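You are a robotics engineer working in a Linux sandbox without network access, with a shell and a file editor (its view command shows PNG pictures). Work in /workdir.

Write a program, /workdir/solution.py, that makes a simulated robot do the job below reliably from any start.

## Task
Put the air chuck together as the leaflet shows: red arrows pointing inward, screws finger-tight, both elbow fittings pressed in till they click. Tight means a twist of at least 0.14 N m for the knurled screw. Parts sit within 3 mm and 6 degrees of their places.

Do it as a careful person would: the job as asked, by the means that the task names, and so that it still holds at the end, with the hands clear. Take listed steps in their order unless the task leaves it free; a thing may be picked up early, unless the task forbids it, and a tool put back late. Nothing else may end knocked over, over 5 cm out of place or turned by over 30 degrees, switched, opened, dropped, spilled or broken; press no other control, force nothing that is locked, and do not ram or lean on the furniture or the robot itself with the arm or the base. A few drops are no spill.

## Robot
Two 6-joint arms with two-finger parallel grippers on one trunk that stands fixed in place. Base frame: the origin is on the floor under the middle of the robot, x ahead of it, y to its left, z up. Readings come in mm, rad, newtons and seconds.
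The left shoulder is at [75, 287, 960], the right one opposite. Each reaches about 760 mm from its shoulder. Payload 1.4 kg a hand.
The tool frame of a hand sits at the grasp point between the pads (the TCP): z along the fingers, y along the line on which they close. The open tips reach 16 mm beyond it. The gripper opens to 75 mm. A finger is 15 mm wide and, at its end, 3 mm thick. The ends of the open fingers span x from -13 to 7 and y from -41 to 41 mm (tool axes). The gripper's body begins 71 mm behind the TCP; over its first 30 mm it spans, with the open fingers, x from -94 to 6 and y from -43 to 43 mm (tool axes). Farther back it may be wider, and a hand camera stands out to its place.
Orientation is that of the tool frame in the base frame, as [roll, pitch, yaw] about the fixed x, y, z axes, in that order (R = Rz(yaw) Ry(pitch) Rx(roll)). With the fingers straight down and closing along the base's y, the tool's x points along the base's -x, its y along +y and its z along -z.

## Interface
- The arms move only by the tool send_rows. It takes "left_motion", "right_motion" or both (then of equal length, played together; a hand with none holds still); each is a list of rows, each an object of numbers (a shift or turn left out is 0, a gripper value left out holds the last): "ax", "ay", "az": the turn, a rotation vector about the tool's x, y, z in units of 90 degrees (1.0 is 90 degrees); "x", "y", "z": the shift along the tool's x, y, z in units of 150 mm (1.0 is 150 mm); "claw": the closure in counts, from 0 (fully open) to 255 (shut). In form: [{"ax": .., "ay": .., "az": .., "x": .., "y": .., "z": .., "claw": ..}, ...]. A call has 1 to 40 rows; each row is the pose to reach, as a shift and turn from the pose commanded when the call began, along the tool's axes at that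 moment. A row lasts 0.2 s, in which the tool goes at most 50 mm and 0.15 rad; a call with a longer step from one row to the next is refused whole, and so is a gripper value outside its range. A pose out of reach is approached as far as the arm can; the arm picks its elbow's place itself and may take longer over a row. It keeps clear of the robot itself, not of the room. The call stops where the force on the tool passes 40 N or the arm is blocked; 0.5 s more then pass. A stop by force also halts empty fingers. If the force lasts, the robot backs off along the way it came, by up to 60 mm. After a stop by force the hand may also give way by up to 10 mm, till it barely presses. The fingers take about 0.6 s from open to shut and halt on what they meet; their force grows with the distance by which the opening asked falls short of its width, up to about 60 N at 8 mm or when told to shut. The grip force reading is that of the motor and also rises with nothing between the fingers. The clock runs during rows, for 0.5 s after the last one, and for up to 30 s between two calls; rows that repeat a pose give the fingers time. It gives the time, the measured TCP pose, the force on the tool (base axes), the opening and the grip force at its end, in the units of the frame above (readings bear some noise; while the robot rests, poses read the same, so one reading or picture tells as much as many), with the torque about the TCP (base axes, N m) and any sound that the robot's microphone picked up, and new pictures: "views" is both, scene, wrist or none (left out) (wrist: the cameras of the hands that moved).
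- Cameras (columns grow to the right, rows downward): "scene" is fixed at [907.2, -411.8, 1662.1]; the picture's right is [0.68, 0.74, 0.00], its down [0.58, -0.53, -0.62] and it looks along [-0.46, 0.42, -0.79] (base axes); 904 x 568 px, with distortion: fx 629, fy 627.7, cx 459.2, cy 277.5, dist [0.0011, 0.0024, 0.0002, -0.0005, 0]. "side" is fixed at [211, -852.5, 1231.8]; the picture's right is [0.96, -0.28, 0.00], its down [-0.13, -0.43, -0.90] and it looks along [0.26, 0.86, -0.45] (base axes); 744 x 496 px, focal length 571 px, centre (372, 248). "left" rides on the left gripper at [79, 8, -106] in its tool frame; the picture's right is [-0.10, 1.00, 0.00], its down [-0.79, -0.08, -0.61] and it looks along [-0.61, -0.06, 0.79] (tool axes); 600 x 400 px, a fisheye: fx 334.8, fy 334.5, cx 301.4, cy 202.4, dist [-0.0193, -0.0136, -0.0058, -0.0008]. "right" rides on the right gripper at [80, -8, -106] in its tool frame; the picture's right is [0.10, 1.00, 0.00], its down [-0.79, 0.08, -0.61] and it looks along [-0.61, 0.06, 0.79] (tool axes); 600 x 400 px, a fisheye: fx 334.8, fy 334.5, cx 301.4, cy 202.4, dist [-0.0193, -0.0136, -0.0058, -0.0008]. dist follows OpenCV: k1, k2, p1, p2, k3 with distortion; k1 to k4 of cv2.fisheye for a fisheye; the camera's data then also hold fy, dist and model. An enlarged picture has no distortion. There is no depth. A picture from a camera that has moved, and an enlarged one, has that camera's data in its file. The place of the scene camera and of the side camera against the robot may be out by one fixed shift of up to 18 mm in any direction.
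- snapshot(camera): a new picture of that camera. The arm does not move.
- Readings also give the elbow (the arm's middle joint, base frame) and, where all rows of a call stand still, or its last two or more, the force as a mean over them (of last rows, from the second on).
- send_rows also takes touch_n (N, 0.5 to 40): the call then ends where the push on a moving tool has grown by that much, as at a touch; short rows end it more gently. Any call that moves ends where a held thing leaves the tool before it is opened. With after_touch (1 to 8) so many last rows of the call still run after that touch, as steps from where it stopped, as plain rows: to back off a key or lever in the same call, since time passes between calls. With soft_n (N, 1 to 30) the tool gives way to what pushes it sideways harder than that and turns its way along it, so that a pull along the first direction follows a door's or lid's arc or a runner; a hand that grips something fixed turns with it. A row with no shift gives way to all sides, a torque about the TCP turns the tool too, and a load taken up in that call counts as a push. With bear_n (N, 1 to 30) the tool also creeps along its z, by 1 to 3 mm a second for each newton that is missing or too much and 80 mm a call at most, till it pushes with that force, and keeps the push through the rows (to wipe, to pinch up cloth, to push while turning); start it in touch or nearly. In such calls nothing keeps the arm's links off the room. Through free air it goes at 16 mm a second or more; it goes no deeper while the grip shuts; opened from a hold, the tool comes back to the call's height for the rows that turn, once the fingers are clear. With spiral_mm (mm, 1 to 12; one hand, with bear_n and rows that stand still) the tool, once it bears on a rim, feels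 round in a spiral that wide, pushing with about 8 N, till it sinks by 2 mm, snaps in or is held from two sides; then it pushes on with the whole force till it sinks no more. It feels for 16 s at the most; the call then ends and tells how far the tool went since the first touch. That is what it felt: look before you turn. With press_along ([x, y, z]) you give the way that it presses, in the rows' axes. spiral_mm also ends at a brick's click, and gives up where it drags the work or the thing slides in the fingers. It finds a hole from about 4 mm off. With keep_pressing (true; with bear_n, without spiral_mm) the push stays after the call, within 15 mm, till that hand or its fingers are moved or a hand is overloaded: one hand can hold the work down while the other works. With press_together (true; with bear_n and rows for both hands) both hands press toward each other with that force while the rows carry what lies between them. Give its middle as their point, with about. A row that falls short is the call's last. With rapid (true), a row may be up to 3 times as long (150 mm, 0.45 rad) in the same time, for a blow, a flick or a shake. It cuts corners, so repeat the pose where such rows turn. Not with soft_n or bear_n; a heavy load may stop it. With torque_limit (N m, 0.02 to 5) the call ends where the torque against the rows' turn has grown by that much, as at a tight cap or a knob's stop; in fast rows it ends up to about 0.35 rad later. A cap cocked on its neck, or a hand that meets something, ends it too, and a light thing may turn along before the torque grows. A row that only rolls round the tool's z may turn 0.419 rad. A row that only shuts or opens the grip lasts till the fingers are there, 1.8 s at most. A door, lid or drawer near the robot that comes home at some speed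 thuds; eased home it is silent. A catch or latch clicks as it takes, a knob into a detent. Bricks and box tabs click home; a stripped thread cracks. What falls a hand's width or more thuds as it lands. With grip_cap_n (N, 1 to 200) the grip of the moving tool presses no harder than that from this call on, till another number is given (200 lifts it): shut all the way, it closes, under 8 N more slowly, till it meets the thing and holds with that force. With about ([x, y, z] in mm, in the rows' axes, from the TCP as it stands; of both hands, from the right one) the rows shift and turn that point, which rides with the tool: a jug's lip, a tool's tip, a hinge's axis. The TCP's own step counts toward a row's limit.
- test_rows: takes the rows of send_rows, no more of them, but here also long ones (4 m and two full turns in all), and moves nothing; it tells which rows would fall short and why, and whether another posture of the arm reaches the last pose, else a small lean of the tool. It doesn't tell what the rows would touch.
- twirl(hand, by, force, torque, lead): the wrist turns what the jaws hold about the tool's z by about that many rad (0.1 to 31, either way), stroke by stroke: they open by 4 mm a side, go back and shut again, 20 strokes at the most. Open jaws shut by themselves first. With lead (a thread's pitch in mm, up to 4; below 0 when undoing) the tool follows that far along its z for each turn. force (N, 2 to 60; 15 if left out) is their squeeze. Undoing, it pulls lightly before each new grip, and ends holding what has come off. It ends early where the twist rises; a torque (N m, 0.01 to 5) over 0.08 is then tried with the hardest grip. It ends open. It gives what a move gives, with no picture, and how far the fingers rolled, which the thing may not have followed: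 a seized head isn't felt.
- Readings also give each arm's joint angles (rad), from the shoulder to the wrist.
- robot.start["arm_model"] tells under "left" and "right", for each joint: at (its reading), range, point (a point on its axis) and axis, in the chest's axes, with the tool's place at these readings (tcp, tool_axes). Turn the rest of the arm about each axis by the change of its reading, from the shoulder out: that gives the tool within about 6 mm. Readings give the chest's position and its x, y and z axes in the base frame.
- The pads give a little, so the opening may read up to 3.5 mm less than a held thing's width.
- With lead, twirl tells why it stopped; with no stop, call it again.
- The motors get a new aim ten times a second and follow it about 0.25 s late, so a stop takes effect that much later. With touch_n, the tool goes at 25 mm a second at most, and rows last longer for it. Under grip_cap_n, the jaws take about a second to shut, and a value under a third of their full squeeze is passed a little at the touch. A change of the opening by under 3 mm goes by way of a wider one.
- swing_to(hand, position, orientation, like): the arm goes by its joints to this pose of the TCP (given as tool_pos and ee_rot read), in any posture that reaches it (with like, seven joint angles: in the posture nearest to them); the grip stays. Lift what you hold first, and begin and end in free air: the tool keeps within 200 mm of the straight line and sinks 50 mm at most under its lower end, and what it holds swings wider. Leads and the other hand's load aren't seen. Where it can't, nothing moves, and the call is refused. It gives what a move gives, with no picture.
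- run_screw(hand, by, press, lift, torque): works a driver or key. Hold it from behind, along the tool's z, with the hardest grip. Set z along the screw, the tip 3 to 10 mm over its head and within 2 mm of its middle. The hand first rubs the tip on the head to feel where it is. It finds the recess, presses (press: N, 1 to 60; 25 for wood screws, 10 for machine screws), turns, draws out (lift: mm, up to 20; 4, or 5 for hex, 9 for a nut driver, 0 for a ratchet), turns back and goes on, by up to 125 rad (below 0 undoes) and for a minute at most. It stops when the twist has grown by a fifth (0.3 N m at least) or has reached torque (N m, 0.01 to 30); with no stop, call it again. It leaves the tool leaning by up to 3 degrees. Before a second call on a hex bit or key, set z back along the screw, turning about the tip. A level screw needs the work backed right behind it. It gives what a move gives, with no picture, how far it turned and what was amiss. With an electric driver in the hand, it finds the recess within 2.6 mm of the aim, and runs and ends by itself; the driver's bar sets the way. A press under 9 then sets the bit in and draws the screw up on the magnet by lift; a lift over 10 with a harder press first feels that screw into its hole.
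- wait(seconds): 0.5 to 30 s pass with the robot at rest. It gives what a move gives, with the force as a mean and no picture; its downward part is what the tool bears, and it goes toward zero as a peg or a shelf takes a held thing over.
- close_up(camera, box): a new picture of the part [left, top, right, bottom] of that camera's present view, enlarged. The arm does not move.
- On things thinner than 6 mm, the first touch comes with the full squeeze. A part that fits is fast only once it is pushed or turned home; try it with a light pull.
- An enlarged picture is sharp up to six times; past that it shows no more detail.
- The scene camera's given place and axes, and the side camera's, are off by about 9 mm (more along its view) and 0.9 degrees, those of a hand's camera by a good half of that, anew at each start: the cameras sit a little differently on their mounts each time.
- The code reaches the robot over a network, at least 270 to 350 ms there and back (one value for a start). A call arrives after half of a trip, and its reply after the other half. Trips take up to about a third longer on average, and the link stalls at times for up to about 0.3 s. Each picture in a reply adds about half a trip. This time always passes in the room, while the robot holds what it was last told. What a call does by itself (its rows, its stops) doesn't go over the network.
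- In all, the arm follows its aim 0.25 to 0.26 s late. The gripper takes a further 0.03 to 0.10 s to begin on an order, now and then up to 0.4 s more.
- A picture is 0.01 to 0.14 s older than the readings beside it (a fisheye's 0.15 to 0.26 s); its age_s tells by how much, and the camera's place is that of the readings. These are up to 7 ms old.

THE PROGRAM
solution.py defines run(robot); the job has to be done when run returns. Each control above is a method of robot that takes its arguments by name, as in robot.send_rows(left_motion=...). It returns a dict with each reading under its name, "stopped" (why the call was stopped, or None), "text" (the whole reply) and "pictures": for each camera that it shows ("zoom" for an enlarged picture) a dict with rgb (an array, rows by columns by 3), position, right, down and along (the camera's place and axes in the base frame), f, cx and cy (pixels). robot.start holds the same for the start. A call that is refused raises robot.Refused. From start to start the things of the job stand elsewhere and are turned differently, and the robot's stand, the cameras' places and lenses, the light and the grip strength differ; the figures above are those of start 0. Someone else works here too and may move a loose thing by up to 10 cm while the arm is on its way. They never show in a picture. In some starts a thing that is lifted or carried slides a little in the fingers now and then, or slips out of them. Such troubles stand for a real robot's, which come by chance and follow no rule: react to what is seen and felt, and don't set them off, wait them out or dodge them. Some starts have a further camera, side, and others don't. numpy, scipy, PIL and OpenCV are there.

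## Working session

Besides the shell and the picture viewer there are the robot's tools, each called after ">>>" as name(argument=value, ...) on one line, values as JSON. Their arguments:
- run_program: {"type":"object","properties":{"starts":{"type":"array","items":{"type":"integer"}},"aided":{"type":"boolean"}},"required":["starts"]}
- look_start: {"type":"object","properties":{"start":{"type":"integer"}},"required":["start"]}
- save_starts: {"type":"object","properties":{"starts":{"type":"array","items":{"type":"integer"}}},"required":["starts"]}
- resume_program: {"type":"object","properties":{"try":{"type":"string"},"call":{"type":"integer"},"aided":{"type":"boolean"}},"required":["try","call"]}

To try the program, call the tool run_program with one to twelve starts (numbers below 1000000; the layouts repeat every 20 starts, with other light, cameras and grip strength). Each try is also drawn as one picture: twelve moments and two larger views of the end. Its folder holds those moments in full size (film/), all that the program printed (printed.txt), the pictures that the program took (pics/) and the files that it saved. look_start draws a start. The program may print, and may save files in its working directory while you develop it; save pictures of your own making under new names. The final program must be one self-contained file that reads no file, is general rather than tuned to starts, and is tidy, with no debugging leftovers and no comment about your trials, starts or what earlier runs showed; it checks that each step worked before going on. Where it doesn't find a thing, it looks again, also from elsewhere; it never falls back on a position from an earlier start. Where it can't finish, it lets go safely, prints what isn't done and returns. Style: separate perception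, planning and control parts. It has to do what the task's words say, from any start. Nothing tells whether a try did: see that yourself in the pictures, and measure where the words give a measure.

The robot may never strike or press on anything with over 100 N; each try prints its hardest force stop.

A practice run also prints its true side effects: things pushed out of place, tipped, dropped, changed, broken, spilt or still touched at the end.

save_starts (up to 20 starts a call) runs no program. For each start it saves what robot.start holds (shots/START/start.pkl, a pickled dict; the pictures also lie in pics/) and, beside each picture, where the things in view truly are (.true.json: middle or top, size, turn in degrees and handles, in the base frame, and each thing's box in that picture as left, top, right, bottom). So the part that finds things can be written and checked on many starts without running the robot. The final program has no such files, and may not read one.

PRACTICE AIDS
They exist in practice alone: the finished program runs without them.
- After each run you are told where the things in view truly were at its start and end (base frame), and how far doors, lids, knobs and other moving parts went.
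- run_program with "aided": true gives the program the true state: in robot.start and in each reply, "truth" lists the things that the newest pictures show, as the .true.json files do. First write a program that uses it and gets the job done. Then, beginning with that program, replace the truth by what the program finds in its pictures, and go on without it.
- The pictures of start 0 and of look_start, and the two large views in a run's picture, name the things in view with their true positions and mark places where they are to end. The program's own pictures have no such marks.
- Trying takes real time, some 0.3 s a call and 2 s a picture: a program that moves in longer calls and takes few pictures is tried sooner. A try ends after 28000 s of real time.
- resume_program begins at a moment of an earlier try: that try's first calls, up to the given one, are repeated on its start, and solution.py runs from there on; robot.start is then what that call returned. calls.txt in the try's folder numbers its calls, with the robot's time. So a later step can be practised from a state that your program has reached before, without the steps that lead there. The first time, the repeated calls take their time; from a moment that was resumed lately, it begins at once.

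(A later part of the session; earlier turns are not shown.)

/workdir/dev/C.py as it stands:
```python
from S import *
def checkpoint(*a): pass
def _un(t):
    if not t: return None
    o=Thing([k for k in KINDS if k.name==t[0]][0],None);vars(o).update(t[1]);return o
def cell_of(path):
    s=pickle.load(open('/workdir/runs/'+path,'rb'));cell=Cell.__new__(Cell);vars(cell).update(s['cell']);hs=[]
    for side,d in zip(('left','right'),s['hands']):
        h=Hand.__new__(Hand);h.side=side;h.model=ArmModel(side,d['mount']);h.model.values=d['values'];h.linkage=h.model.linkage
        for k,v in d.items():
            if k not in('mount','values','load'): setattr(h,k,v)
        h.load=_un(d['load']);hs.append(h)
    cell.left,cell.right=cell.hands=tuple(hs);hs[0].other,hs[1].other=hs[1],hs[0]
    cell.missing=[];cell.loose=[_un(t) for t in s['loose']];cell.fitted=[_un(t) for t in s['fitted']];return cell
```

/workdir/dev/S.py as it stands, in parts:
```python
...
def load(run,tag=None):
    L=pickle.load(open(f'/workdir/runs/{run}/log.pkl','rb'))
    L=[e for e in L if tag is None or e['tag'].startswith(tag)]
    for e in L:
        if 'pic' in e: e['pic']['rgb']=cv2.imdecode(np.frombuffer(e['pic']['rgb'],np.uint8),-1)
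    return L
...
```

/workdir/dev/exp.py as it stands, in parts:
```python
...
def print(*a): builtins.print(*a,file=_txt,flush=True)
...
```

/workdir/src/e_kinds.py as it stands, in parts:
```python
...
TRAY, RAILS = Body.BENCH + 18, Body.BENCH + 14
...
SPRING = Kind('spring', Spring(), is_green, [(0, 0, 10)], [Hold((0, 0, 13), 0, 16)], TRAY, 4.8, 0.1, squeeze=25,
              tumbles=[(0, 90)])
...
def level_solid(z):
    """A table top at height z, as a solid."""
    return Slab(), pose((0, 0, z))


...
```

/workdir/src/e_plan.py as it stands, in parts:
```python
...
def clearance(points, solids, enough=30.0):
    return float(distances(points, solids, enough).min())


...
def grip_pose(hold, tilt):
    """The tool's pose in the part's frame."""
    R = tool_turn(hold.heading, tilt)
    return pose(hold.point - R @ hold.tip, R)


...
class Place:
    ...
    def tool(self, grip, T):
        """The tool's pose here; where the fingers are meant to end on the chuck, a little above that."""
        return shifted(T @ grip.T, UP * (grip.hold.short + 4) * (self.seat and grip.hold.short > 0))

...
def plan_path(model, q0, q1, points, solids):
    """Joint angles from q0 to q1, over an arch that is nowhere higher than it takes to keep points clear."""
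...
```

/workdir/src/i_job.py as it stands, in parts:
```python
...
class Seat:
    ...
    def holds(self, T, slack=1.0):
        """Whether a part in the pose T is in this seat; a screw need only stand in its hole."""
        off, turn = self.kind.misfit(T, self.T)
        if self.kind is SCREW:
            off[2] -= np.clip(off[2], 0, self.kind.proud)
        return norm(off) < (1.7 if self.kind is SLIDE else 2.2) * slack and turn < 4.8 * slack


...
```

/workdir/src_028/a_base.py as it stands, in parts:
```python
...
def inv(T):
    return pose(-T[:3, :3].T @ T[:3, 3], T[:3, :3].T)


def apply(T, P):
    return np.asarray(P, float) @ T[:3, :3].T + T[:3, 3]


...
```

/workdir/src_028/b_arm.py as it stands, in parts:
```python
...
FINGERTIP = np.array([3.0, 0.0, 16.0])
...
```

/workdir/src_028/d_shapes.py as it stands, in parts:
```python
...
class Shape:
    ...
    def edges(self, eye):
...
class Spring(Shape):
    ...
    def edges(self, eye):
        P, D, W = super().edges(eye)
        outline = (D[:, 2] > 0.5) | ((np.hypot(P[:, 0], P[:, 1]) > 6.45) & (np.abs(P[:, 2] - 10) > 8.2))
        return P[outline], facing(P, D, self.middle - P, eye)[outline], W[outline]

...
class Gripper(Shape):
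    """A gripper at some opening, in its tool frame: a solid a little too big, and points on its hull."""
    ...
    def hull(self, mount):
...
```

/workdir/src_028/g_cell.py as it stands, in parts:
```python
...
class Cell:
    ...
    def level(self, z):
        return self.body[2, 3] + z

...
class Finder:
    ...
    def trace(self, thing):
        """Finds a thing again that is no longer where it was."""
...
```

```bash
cd /workdir && cat > dev/g1.py <<'EOF'
from C import *
run='029_start176'
TR=pickle.load(open(f'/workdir/runs/{run}/trace.pkl','rb'))
cell=cell_of(run+'/cp_n1.pkl');h=cell.right
R=[t for t in TR if t['side']=='right']
k=[i for i,t in enumerate(R) if abs(t['q'][3]-t['target'][3])>.15]
print(k)
for i in (k[0],k[4]):
    q0,q1,qe=R[i-1]['q'],R[i]['target'],R[i]['q'];print('q0',q0,'q1',q1,'end',qe)
    print('tips',[apply(inv(cell.body)@h.model.tool(q),FINGERTIP) for q in(q0,q1,qe)])
    h.width=13.6
    grip=grip_pose(SPRING.holds[0],40)
    pts=np.vstack([Gripper(13.6).hull(h.model.mount)[::2],apply(inv(grip),SPRING.shape.edges(np.full(3,300.))[0])])
    solids=cell.solids()+[level_solid(cell.level(TRAY))]
    path=plan_path(h.model,q0,q1,pts,solids)
    for q in path: print(q,apply(inv(cell.body)@h.model.tool(q),FINGERTIP).round(),'%.1f'%clearance(apply(h.model.tool(q),pts),solids))
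    break
EOF
cd dev && timeout 300 python g1.py; cd ..; dev/T 2 600 029_start176:32,33
```

```text
[20, 21, 22, 23, 25, 26, 27, 28]
q0 [0.95 0.58 1.92 0.08 2.04 0.74] q1 [ 0.5   1.19  0.58  1.01  1.06 -0.92] end [ 0.5   1.21  0.6   1.22  1.05 -0.9 ]
tips [array([-186.51,   32.31,  -18.71]), array([-24.1 ,  20.57,  14.35]), array([-80.44,  -7.45,  -6.34])]
[0.95 0.58 1.92 0.08 2.04 0.74] [-187.   32.  -19.] 15.2
[0.95 0.57 1.92 0.09 2.04 0.74] [-187.   32.  -17.] 17.2
[0.92 0.6  1.84 0.15 1.98 0.64] [-178.   36.  -15.] 18.4
[0.89 0.64 1.76 0.21 1.92 0.54] [-168.   40.  -13.] 19.8
[0.87 0.66 1.67 0.29 1.87 0.45] [-159.   42.   -5.] 25.7
[0.84 0.68 1.58 0.37 1.81 0.35] [-149.   44.    4.] 25.0
[0.81 0.72 1.5  0.42 1.75 0.25] [-139.   45.    4.] 20.5
[0.79 0.76 1.42 0.47 1.69 0.15] [-129.   46.    4.] 20.3
[0.76 0.8  1.34 0.52 1.63 0.06] [-118.   46.    4.] 20.1
[ 0.74  0.84  1.26  0.57  1.58 -0.04] [-108.   45.    5.] 20.9
[ 0.71  0.87  1.16  0.66  1.52 -0.14] [-98.  44.  17.] 25.6
[ 0.68  0.9   1.05  0.74  1.46 -0.24] [-88.  42.  29.] 27.1
[ 0.66  0.94  0.94  0.83  1.4  -0.33] [-77.  40.  41.] 28.8
[ 0.63  0.98  0.81  0.93  1.35 -0.43] [-68.  37.  53.] 30.0
[ 0.6   1.04  0.65  1.04  1.29 -0.53] [-58.  35.  65.] 30.0
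[ 0.58  1.15  0.58  1.2   1.23 -0.63] [-81.  10.  27.] 14.8
[ 0.55  1.21  0.58  1.31  1.17 -0.72] [-106.  -13.   -0.] 15.9
[ 0.52  1.21  0.58  1.32  1.11 -0.82] [-102.  -17.   -1.] 14.8
[ 0.5   1.22  0.58  1.32  1.06 -0.92] [-97. -20.  -2.] 14.1
[ 0.5   1.23  0.58  1.32  1.06 -0.92] [-97. -20.  -5.] 11.4
[ 0.5   1.24  0.58  1.3   1.06 -0.92] [-96. -19. -12.] 4.3
[ 0.5   1.25  0.58  1.29  1.06 -0.92] [-95. -19. -19.] -3.0
[ 0.5   1.27  0.58  1.27  1.06 -0.92] [-94. -18. -27.] -10.4
[ 0.5   1.28  0.58  1.26  1.06 -0.92] [-93. -18. -34.] -13.6
[ 0.5   1.3   0.58  1.24  1.06 -0.92] [-92. -17. -42.] -13.4
[ 0.5   1.23  0.58  1.14  1.06 -0.92] [-57.   2.  -8.] -13.0
[ 0.5   1.21  0.58  1.09  1.06 -0.92] [-43.  10.   3.] -2.9
[ 0.5   1.2   0.58  1.04  1.06 -0.92] [-33.  16.  10.] 6.2
[ 0.5   1.19  0.58  1.01  1.06 -0.92] [-24.  21.  14.] 11.6
```

View /workdir/dev/t.png

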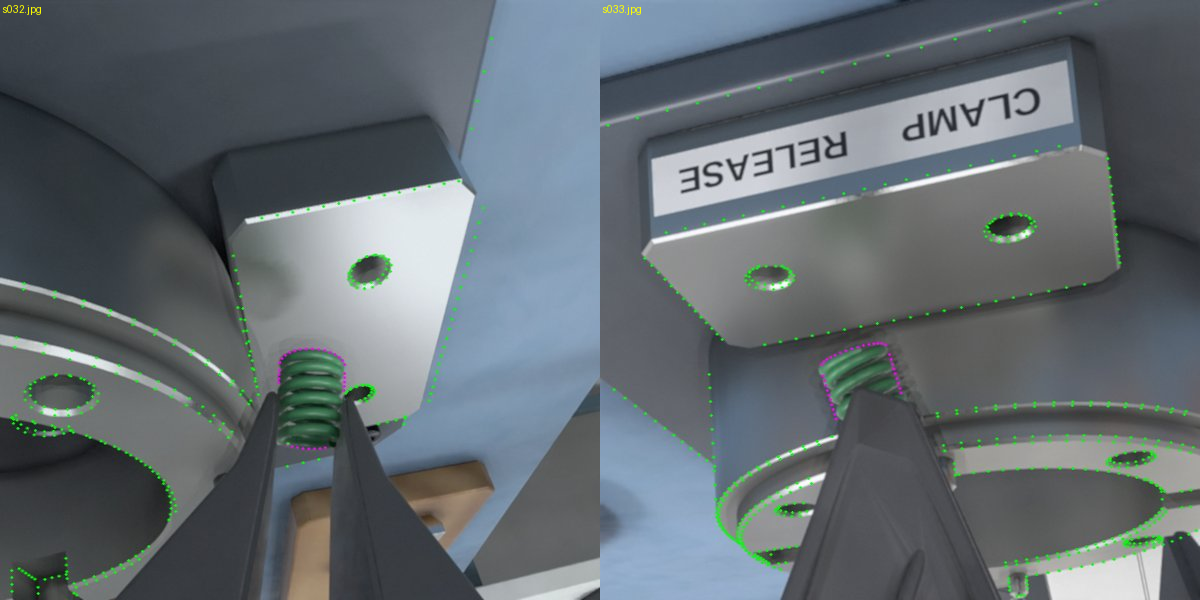

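```bash
cd /workdir; for x in "162 block.0.6" "171 block.0.6" "163 screw.0.\[" "163 screw.0.3"; do set -- $x; echo "== $x"; awk "/FORCED DROP $2/{f=1} f{print} f&&/RESULT/{exit}" runs/029_start$1/log.txt | grep -E "seek |confirm|PLAN|look [a-z]|FAIL|shot [0-9]+ seek" | cut -c1-200 | head -18; done
```

```text
== 162 block.0.6
[303 849] FAILURE the held thing left the tool
[308 865] seek block [ 504.13 -202.87  824.81] 70 0.81/0.68 [ 457. -229.  773.] [ 0.02 -0.14  0.99] 0.73/0.72 [ 522. -214.  753.] [-0.01  0.03  1.  ] 0.75/0.68 [ 456. -232.  770.] [0.01 0.02 1.  ]
[308 865]    shot 75 seek
[310 882]  confirm 0.94/0.88 118 [ 454.64 -232.94  768.29] [-0.01 -0.02  1.  ] moved [-2.18 -3.83 -4.96]
[310 882]    shot 76 confirm
[310 882] PLAN block right True tilt 44 hd 71 0 [ 0.  0. 11.] 24 spare 7.0 7.0 up [-0. -0.  1.] [0. 0. 1.]
[312 888]  look block share 0.87 118 moved [-0.1  -0.77  0.39] yaw -19.8
[315 894]  look block share 0.95 96 moved [-0.41 -0.01  0.45] yaw -20.2
== 171 block.0.6
[313 1097] FAILURE the held thing left the tool
[317 1108] seek block [ 497.55 -187.16  826.41] 70 0.75/0.70 [ 464. -213.  768.] [-0.  0.  1.] 0.75/0.70 [ 464. -213.  768.] [-0.  0.  1.] 0.73/0.68 [ 444. -226.  760.] [ 0.04 -0.    1.  ]
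[317 1108]    shot 84 seek
[319 1125]  confirm 0.47/0.36 118 [ 462.4  -209.96  768.78] [0.   0.06 1.  ] moved [-1.62  2.9   0.55]
[319 1125]    shot 85 confirm
[321 1132] seek block [ 497.55 -187.16  826.41] 120 0.75/0.69 [ 463. -212.  770.] [-0.    0.01  1.  ] 0.91/0.73 [ 464. -212.  771.] [-0.61  0.79  0.  ] 0.74/0.67 [ 444. -221.  766.] [ 0.02 -0.01  1.  
[321 1132]    shot 86 seek
[323 1149]  confirm 0.56/0.42 130 [ 461.28 -208.49  771.27] [-0.  0.  1.] moved [-2.1   3.22  1.58]
[323 1149]    shot 87 confirm
[325 1157] seek block [ 497.55 -187.16  826.41] 120 0.89/0.86 [ 446. -222.  768.] [ 0.01 -0.01  1.  ] 0.78/0.66 [ 465. -211.  769.] [-0.02  0.02  1.  ]
[325 1157]    shot 88 seek
[327 1168]  confirm 0.75/0.74 119 [ 443.4  -221.87  766.96] [-0.    0.01  1.  ] moved [-2.64  0.34 -0.76]
[327 1168]    shot 89 confirm
[327 1168] PLAN block right True tilt 40 hd 78 -0 [ 0.  0. 11.] 24 spare 7.0 7.0 up [-0.  0.  1.] [-0.  0.  1.]
[329 1174]  look block share 0.86 97 moved [-0.67 -0.34  1.36] yaw -11.5
[332 1180]  look block share 0.96 80 moved [0.38 1.09 0.27] yaw -12.4
== 163 screw.0.\[
[100 290] FAILURE the held thing left the tool
[105 306] seek screw [ 436.23 -211.15  794.32] 70 0.73/0.64 [ 458. -201.  765.] [ 0.9   0.44 -0.  ] 0.73/0.64 [ 458. -201.  765.] [ 0.9   0.44 -0.  ]
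[105 306]    shot 20 seek
[107 327]  confirm 0.62/0.54 111 [ 455.87 -199.55  765.34] [ 0.89  0.46 -0.06] moved [-2.23  1.21  0.08]
[107 327]    shot 21 confirm
[109 337] seek screw [ 436.23 -211.15  794.32] 120 0.73/0.72 [ 456. -200.  764.] [ 0.9   0.44 -0.  ] 0.73/0.72 [ 456. -200.  764.] [ 0.9   0.44 -0.  ]
[109 337]    shot 22 seek
[111 356]  confirm 0.78/0.59 26 [ 461.26 -197.87  742.57] [ 0.89  0.45 -0.09] moved [  5.22   2.4  -20.99]
[111 356]    shot 23 confirm
[113 363] seek screw [ 436.23 -211.15  794.32] 120 0.89/0.89 [ 459. -199.  759.] [0.89 0.46 0.  ] 0.69/0.62 [ 466. -196.  760.] [-0.89 -0.45 -0.  ]
[113 363]    shot 24 seek
[115 373]  confirm 0.65/0.52 116 [ 458.21 -200.85  768.05] [ 0.89  0.45 -0.03] moved [-1.22 -1.69  8.67]
[115 373]    shot 25 confirm
[117 384] seek screw [ 436.23 -211.15  794.32] 170 0.76/0.65 [ 459. -199.  757.] [0.89 0.45 0.01] 0.76/0.65 [ 459. -199.  757.] [0.89 0.45 0.01]
[117 384]    shot 26 seek
[119 403]  confirm 0.65/0.53 116 [ 457.59 -200.81  767.95] [ 0.89  0.46 -0.03] moved [-1.62 -1.58 10.47]
[119 403]    shot 27 confirm
[119 403] PLAN screw right True tilt 44 hd 0 28 [ 0.  0. 22.] 20 spare 7.0 7.0 up [0. 0. 1.] [-0.  0.  1.]
== 163 screw.0.3
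[294 872] FAILURE the held thing left the tool
[298 882] seek screw [ 513.48 -300.7   809.12] 70 0.71/0.64 [ 494. -300.  749.] [-0.98  0.2   0.05] 0.71/0.64 [ 494. -300.  749.] [-0.98  0.2   0.05]
[298 882]    shot 37 seek
[300 901]  confirm 0.62/0.57 89 [ 493.28 -302.04  748.16] [-0.97  0.23  0.01] moved [-0.53 -1.55 -0.94]
[300 901]    shot 38 confirm
[302 907] seek screw [ 513.48 -300.7   809.12] 120 0.77/0.72 [ 455. -195.  757.] [0.89 0.45 0.  ] 0.77/0.72 [ 455. -195.  757.] [0.89 0.45 0.  ]
[302 907]    shot 39 seek
[304 924]  confirm 0.64/0.60 117 [ 458.74 -203.54  763.98] [ 0.9   0.43 -0.06] moved [ 4.03 -8.62  6.64]
[304 924]    shot 40 confirm
[306 930] seek screw [ 513.48 -300.7   809.12] 120 0.75/0.73 [ 495. -309.  734.] [-0.98  0.21  0.07] 0.76/0.67 [ 457. -203.  759.] [ 0.89  0.45 -0.06] 0.76/0.67 [ 457. -203.  759.] [ 0.89  0.45 -0.06]
[306 930]    shot 41 seek
[308 946]  confirm 0.66/0.63 117 [ 493.21 -303.58  749.85] [-0.98  0.21  0.03] moved [-1.96  5.12 15.66]
[308 946]    shot 42 confirm
[310 954] seek screw [ 513.48 -300.7   809.12] 170 0.76/0.73 [ 460. -199.  756.] [ 0.89  0.45 -0.  ] 0.76/0.73 [ 460. -199.  756.] [ 0.89  0.45 -0.  ]
[310 954]    shot 43 seek
[312 968]  confirm 0.62/0.44 116 [ 457.17 -200.01  768.37] [ 0.89  0.45 -0.03] moved [-2.5  -0.65 12.21]
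[312 968]    shot 44 confirm
[312 968] PLAN screw right True tilt 48 hd -0 3 [ 0.  0. 22.] 20 spare 7.0 7.0 up [-0.  0.  1.] [ 0. -0.  1.]
```

```bash
cd /workdir && awk "/FORCED DROP elbow 0.3/{f=1} f{print} f&&/RESULT/{exit}" runs/029_start171/log.txt | grep -E "shot [0-9]+ seek" | head -4 | tr '\n' ' '; awk "/FORCED DROP block 0.6/{f=1} f{print} f&&/RESULT/{exit}" runs/029_start165/log.txt | grep -E "seek |confirm|PLAN|look [a-z]|FAIL|grasp|shot" | cut -c1-170 | head -22;  dev/T 4 400 029_start163:21,25,27,38,42,37
```

```text
[101 281]    shot 17 seek [103 296]    shot 18 seek [105 321]    shot 19 seek [107 347]    shot 20 seek [295 858] FAILURE the held thing left the tool
[299 867] seek block [ 502.16 -130.54  828.2 ] 70 0.84/0.81 [ 483. -152.  744.] [-0.54  0.84 -0.04] 0.66/0.61 [ 487. -155.  745.] [ 0.07 -0.05  1.  ] 0.68/0.60 [ 482. -15
[299 867]    shot 66 seek
[301 881]  confirm 0.72/0.51 121 [ 484.71 -148.27  741.44] [-0.54  0.84  0.04] moved [ 1.37  4.11 -2.42]
[301 881]    shot 67 confirm
[301 881] PLAN block right False tilt -50 hd -57 150 [ 0.  0. 11.] 24 spare 2.7 7.0 up [-0.5  0.8  0. ] [ 0.3 -0.2  1. ]
[303 905]  look block share 0.94 119 moved [0.05 1.35 3.59] yaw -146.5
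[303 905]    shot 68 look
[306 911]  look block share 1.00 117 moved [0.18 0.51 0.26] yaw -146.9
[306 911]    shot 69 look
[306 911]  grasp off [ 9.81  0.92 11.41] [0.6  0.85 0.93]
[309 916]  look block share 0.99 109 moved [0.21 0.3  0.82] yaw -146.7
[309 916]    shot 70 look
[309 916]  grasp off [ 5.52 -5.04  7.52] [ 0.74  0.34 -0.86]
[309 916] FAILURE something is in the way beside the block
[310 921] FAILURE no grip takes the block to its seat
[313 929] seek block [ 484.7  -150.22  745.94] 70 0.84/0.82 [ 485. -155.  751.] [ 0.15 -0.02  0.99]
[313 929]    shot 71 seek
[315 940]  confirm 0.40/0.29 120 [ 487.52 -152.77  745.8 ] [ 0.12 -0.06  0.99] moved [ 2.42  1.96 -5.23]
[315 940]    shot 72 confirm
[318 952] seek block [ 484.7  -150.22  745.94] 120 0.90/0.77 [ 485. -154.  748.] [-0.54  0.84 -0.02] 0.87/0.74 [ 486. -155.  750.] [ 0.55 -0.84 -0.02]
[318 952]    shot 73 seek
```

View /workdir/dev/t.png

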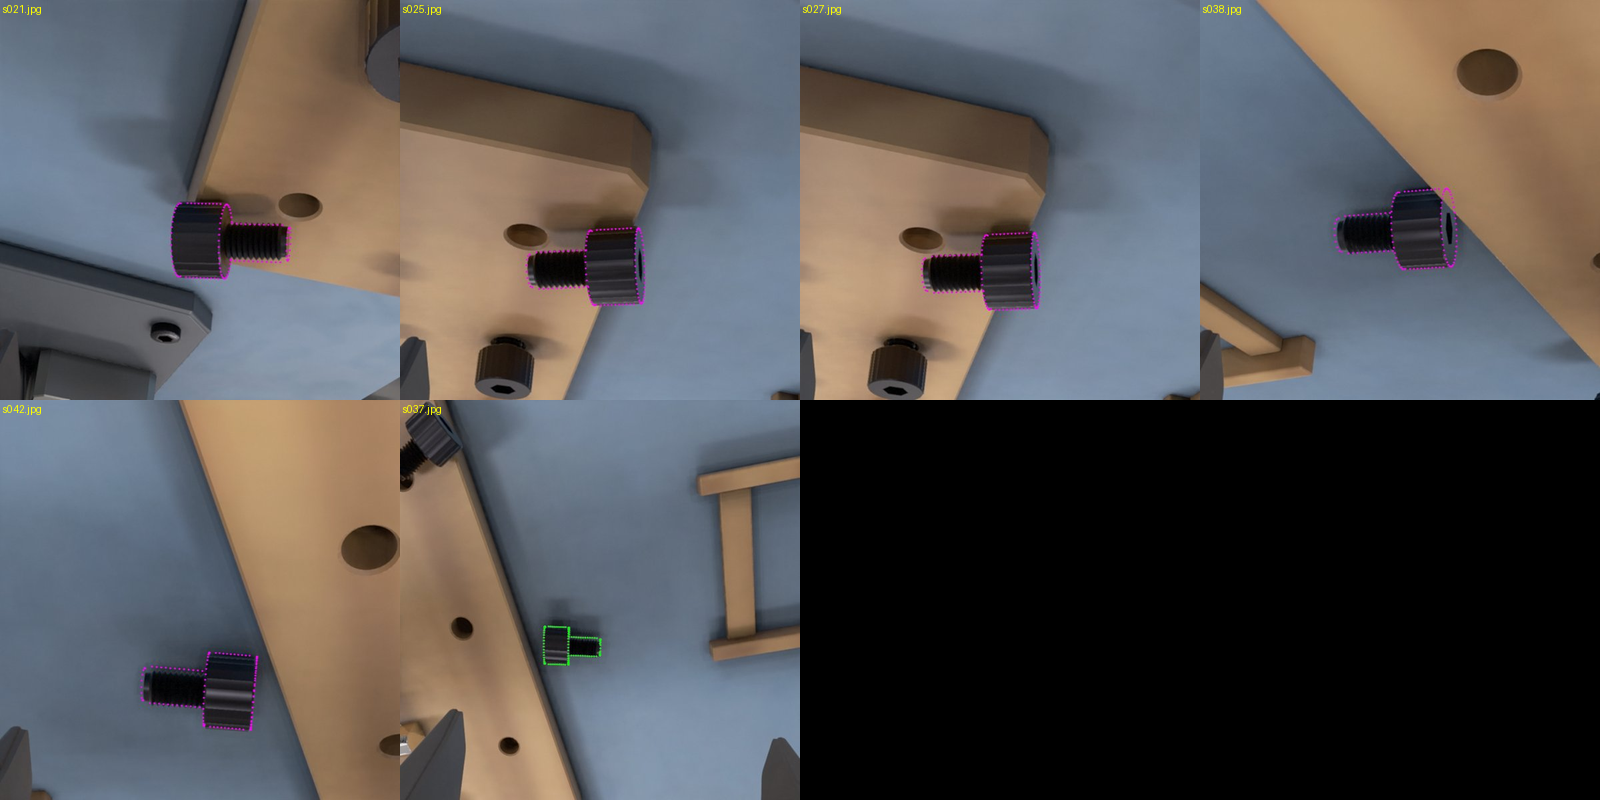

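```bash
cd /workdir && dev/T 3 500 029_start171:17,18,20 029_start165:66,68,70
```

```text
(no output)
```

View /workdir/dev/t.png

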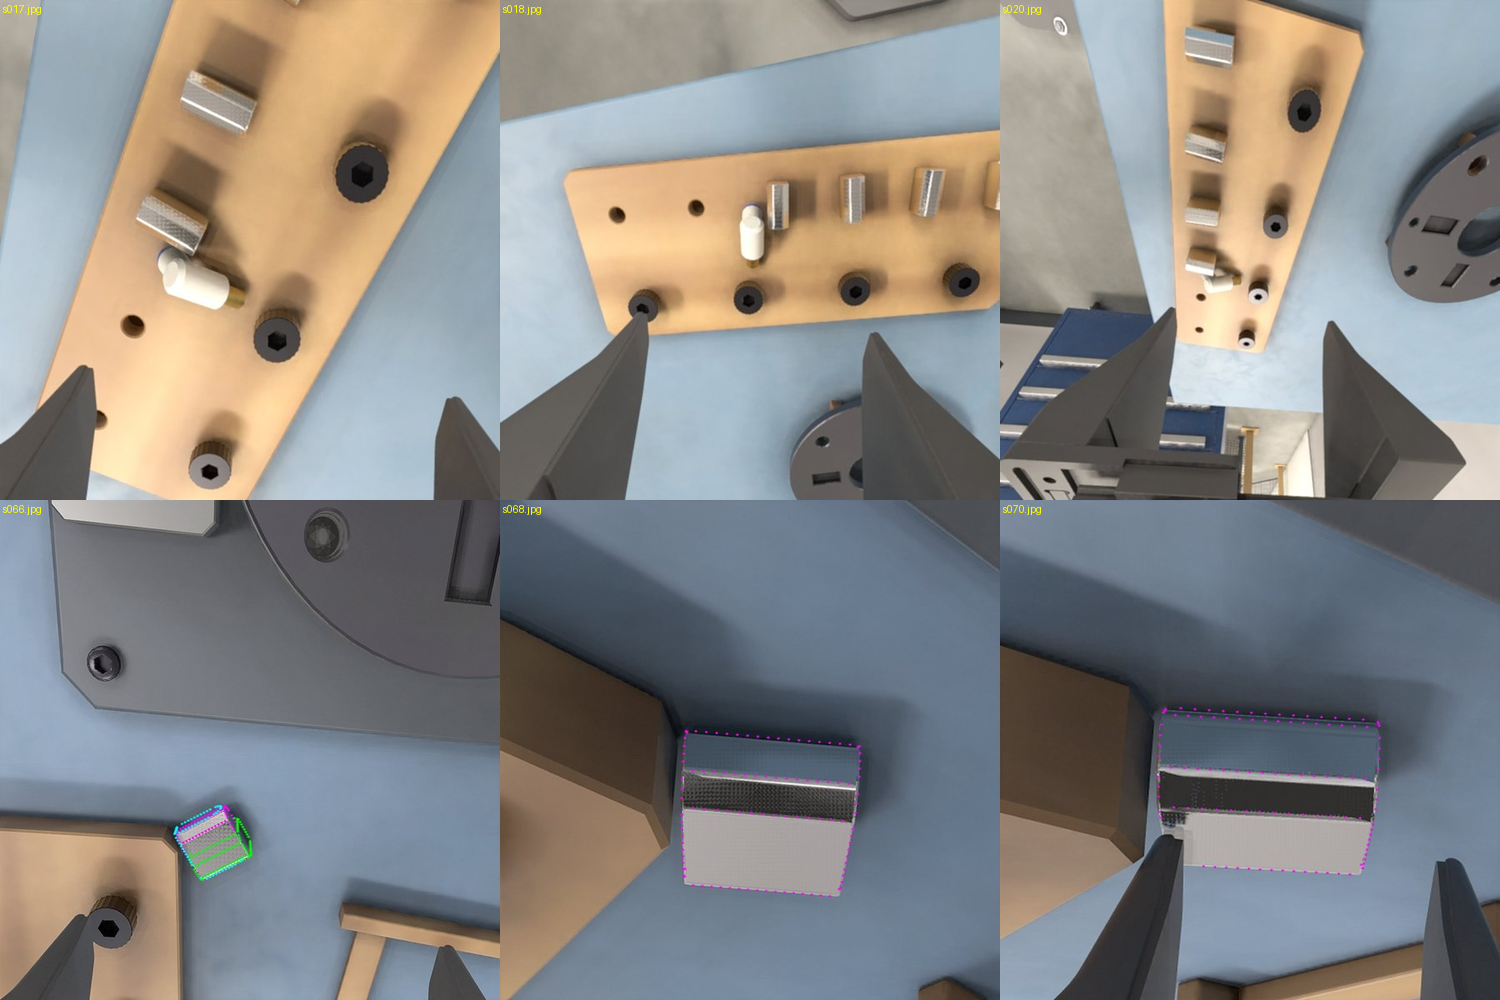

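```bash
cd /workdir && awk "/FORCED DROP slide 0 /{f=1} f{print} /RESULT slide 0.35/{exit}" runs/029_start164/log.txt | grep -E "seek |confirm [0-9]|PLAN|FAIL|shot [0-9]+ (seek|conf)|INSP|snug|bedded|FORCED" | cut -c1-175 | sed 's/  */ /g'
```

```text
[261 730] FORCED DROP slide 0 [412.77 169.72 786.49]
[263 734] FAILURE the held thing left the tool
[267 742] seek slide [414.08 169.72 793.31] 70 0.93/0.85 [414. 170. 760.] [0.02 0.09 1. ]
[267 742] shot 56 seek
[269 753] confirm 0.97/0.66 156 [413.25 169.36 764.45] [ 0.01 -0.01 1. ] moved [-0.76 -0.8 4.11]
[269 753] shot 57 confirm
[269 753] PLAN slide left True tilt 44 hd -100 -0 [0. 2.5 6.3] 52 spare 7.0 7.0 up [ 0. -0. 1.] [-0. 0. 1.]
[295 827] bedded [-2.51 0.29 -6.51] [-0. 0.01 0.1 ]
[298 832] snug [-3.86 0.2 -6.18] [-0.1 0.12 -0.42]
[301 838] snug [-3.32 0.59 -4.2 ] [-0.31 0.31 -1.26]
[304 843] snug [-2.99 0.7 -5.54] [-0.58 0.4 -1.63]
[307 848] snug [-2.49 0.76 -5.28] [-1.03 0.45 -1.94]
[313 855] INSPECT slide 2 share 0.96 274 [-4.03 0.12 -0.11 -0.26 -0.95 -0.25]
[313 855] FAILURE the slide is not in its place
[314 860] PLAN slide right True tilt 52 hd 90 90 [-12. 0. 6.] 16 spare 7.0 7.0 up [-0. -0. 1.] [-0. 0. 1.]
[334 908] bedded [-2.46 1.56 -1.04] [ 1.81 1.83 -0.5 ]
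[335 910] snug [-3.57 1.93 -0.79] [ 2.4 2.24 -0.77]
[336 912] snug [-3.24 2.21 -0.47] [ 2.55 2.51 -0.84]
[337 914] snug [-1.83 2.47 -0.14] [ 2.61 2.57 -0.76]
[338 916] snug [-1.2 2.3 0.28] [ 2.49 2.53 -0.71]
[344 924] INSPECT slide 2 share 1.02 286 [-2.16 0.4 0.01 0.53 -0.87 -0.11]
[344 924] FAILURE the slide is not in its place
[345 930] PLAN slide left True tilt 48 hd -90 -90 [-12. 0. 6.] 16 spare 7.0 2.7 up [ 0. -0. 1.] [-0. -0. 1.]
[364 979] bedded [ 1.1 -0.23 0.41] [ 0.91 -1.08 -0.13]
[365 981] snug [0.36 0.33 0.58] [ 1.01 -1.18 -0.22]
[371 988] INSPECT slide 2 share 0.97 272 [ 0.68 0.35 0.02 0.36 -1.3 0.18]
[371 988] PLAN slide left True tilt 40 hd 87 -0 [ 0. -2.5 6.3] 52 spare 7.0 7.0 up [-0. -0. 1.] [ 0. -0. 1.]
[383 1026] FORCED DROP slide 0.35 [465.64 152.73 795.44]
[385 1030] FAILURE the held thing left the tool
[389 1042] seek slide [465.84 152.95 801.28] 70 0.81/0.50 [484. 146. 752.] [0.03 0.02 1. ]
[389 1042] shot 86 seek
[391 1054] confirm 0.41/0.35 150 [484.97 154.45 754.91] [0.09 0.03 1. ] moved [1.29 8.14 3.36]
[391 1054] shot 87 confirm
[394 1068] seek slide [465.84 152.95 801.28] 120
[394 1068] shot 88 seek
[397 1099] seek slide [465.84 152.95 801.28] 120 0.83/0.59 [486. 148. 747.] [0.03 0.06 1. ]
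[397 1099] shot 89 seek
[399 1112] confirm 0.41/0.31 156 [481.41 142.47 757.93] [0.11 0.04 0.99] moved [-4.17 -5.71 10.76]
[399 1112] shot 90 confirm
[402 1126] seek slide [465.84 152.95 801.28] 170 0.95/0.63 [489. 159. 747.] [ 0.38 -0.06 0.92] 0.68/0.65 [609. 274. 753.] [ 0.01 -0.03 -1. ] 0.68/0.65 [609. 274. 753.] [ 0.0
[402 1126] shot 91 seek
[404 1156] confirm 0.65/0.59 150 [481.94 149.08 760.5 ] [ 0.42 -0.12 0.9 ] moved [ -6.67 -10.2 13.31]
[404 1156] shot 92 confirm
[419 1204] seek slide [561.61 0. 0. ] 110 0.79/0.72 [642. -32. 790.] [ 0.22 -0.06 -0.97] 0.71/0.64 [646. -32. 788.] [ 0. -0.02 -1. ]
[419 1204] shot 99 seek
[421 1230] confirm 0.31/0.28 100 [617.43 -30.06 804.65] [ 0.32 -0.08 -0.94] moved [-24.72 1.61 15.02]
[421 1230] shot 100 confirm
[423 1240] seek slide [380 0 0] 110 0.65/0.64 [454. 40. 772.] [ 0. 1. -0.09] 0.65/0.64 [454. 40. 772.] [ 0. 1. -0.09] 0.65/0.64 [454. 40. 772.] [ 0. 1. -
[423 1240] shot 101 seek
[425 1266] confirm 0.92/0.50 30 [459.02 40.14 762.04] [ 0. 1. -0.09] moved [ 4.95 0.06 -10.32]
[425 1266] shot 102 confirm
[427 1272] seek slide [700 0 0] 110 0.80/0.54 [805. 75. 754.] [ 0.36 -0.88 -0.32] 0.76/0.49 [788. 63. 763.] [ 0.39 -0.91 -0.16] 0.76/0.49 [788. 63. 763.] [ 0.39 -0.91 -
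[427 1272] shot 103 seek
[430 1301] seek slide [561.61 200. 0. ] 110 0.87/0.67 [561. 241. 766.] [-0.98 0.12 -0.13]
[430 1301] shot 104 seek
[432 1325] confirm 0.64/0.37 168 [560.68 220.13 756.14] [-0.97 0.12 -0.23] moved [ -0.3 -20.89 -10.14]
[432 1325] shot 105 confirm
[434 1336] seek slide [380 200 0] 110 0.96/0.78 [482. 146. 751.] [ 0.43 -0.05 0.9 ]
[434 1336] shot 106 seek
[436 1366] confirm 1.02/0.88 156 [480.83 149.67 754.47] [ 0.43 -0.07 0.9 ] moved [-1.45 3.82 3.28]
[436 1366] shot 107 confirm
[436 1366] PLAN slide left True tilt 56 hd -17 -90 [-4. 0. 6.] 16 spare 7.0 5.5 up [ 0.4 -0.1 0.9] [0. 0. 1.]
[487 1489] bedded [-1.04 -0.16 0.06] [-2.33 -0.56 -0.25]
[488 1491] snug [ 1.82 -0.26 -0.03] [-2.48 -0.7 -0.25]
[494 1498] INSPECT slide 2 share 0.97 252 [ 0.29 0.66 -0.17 0.57 -0.94 -2. ]
```

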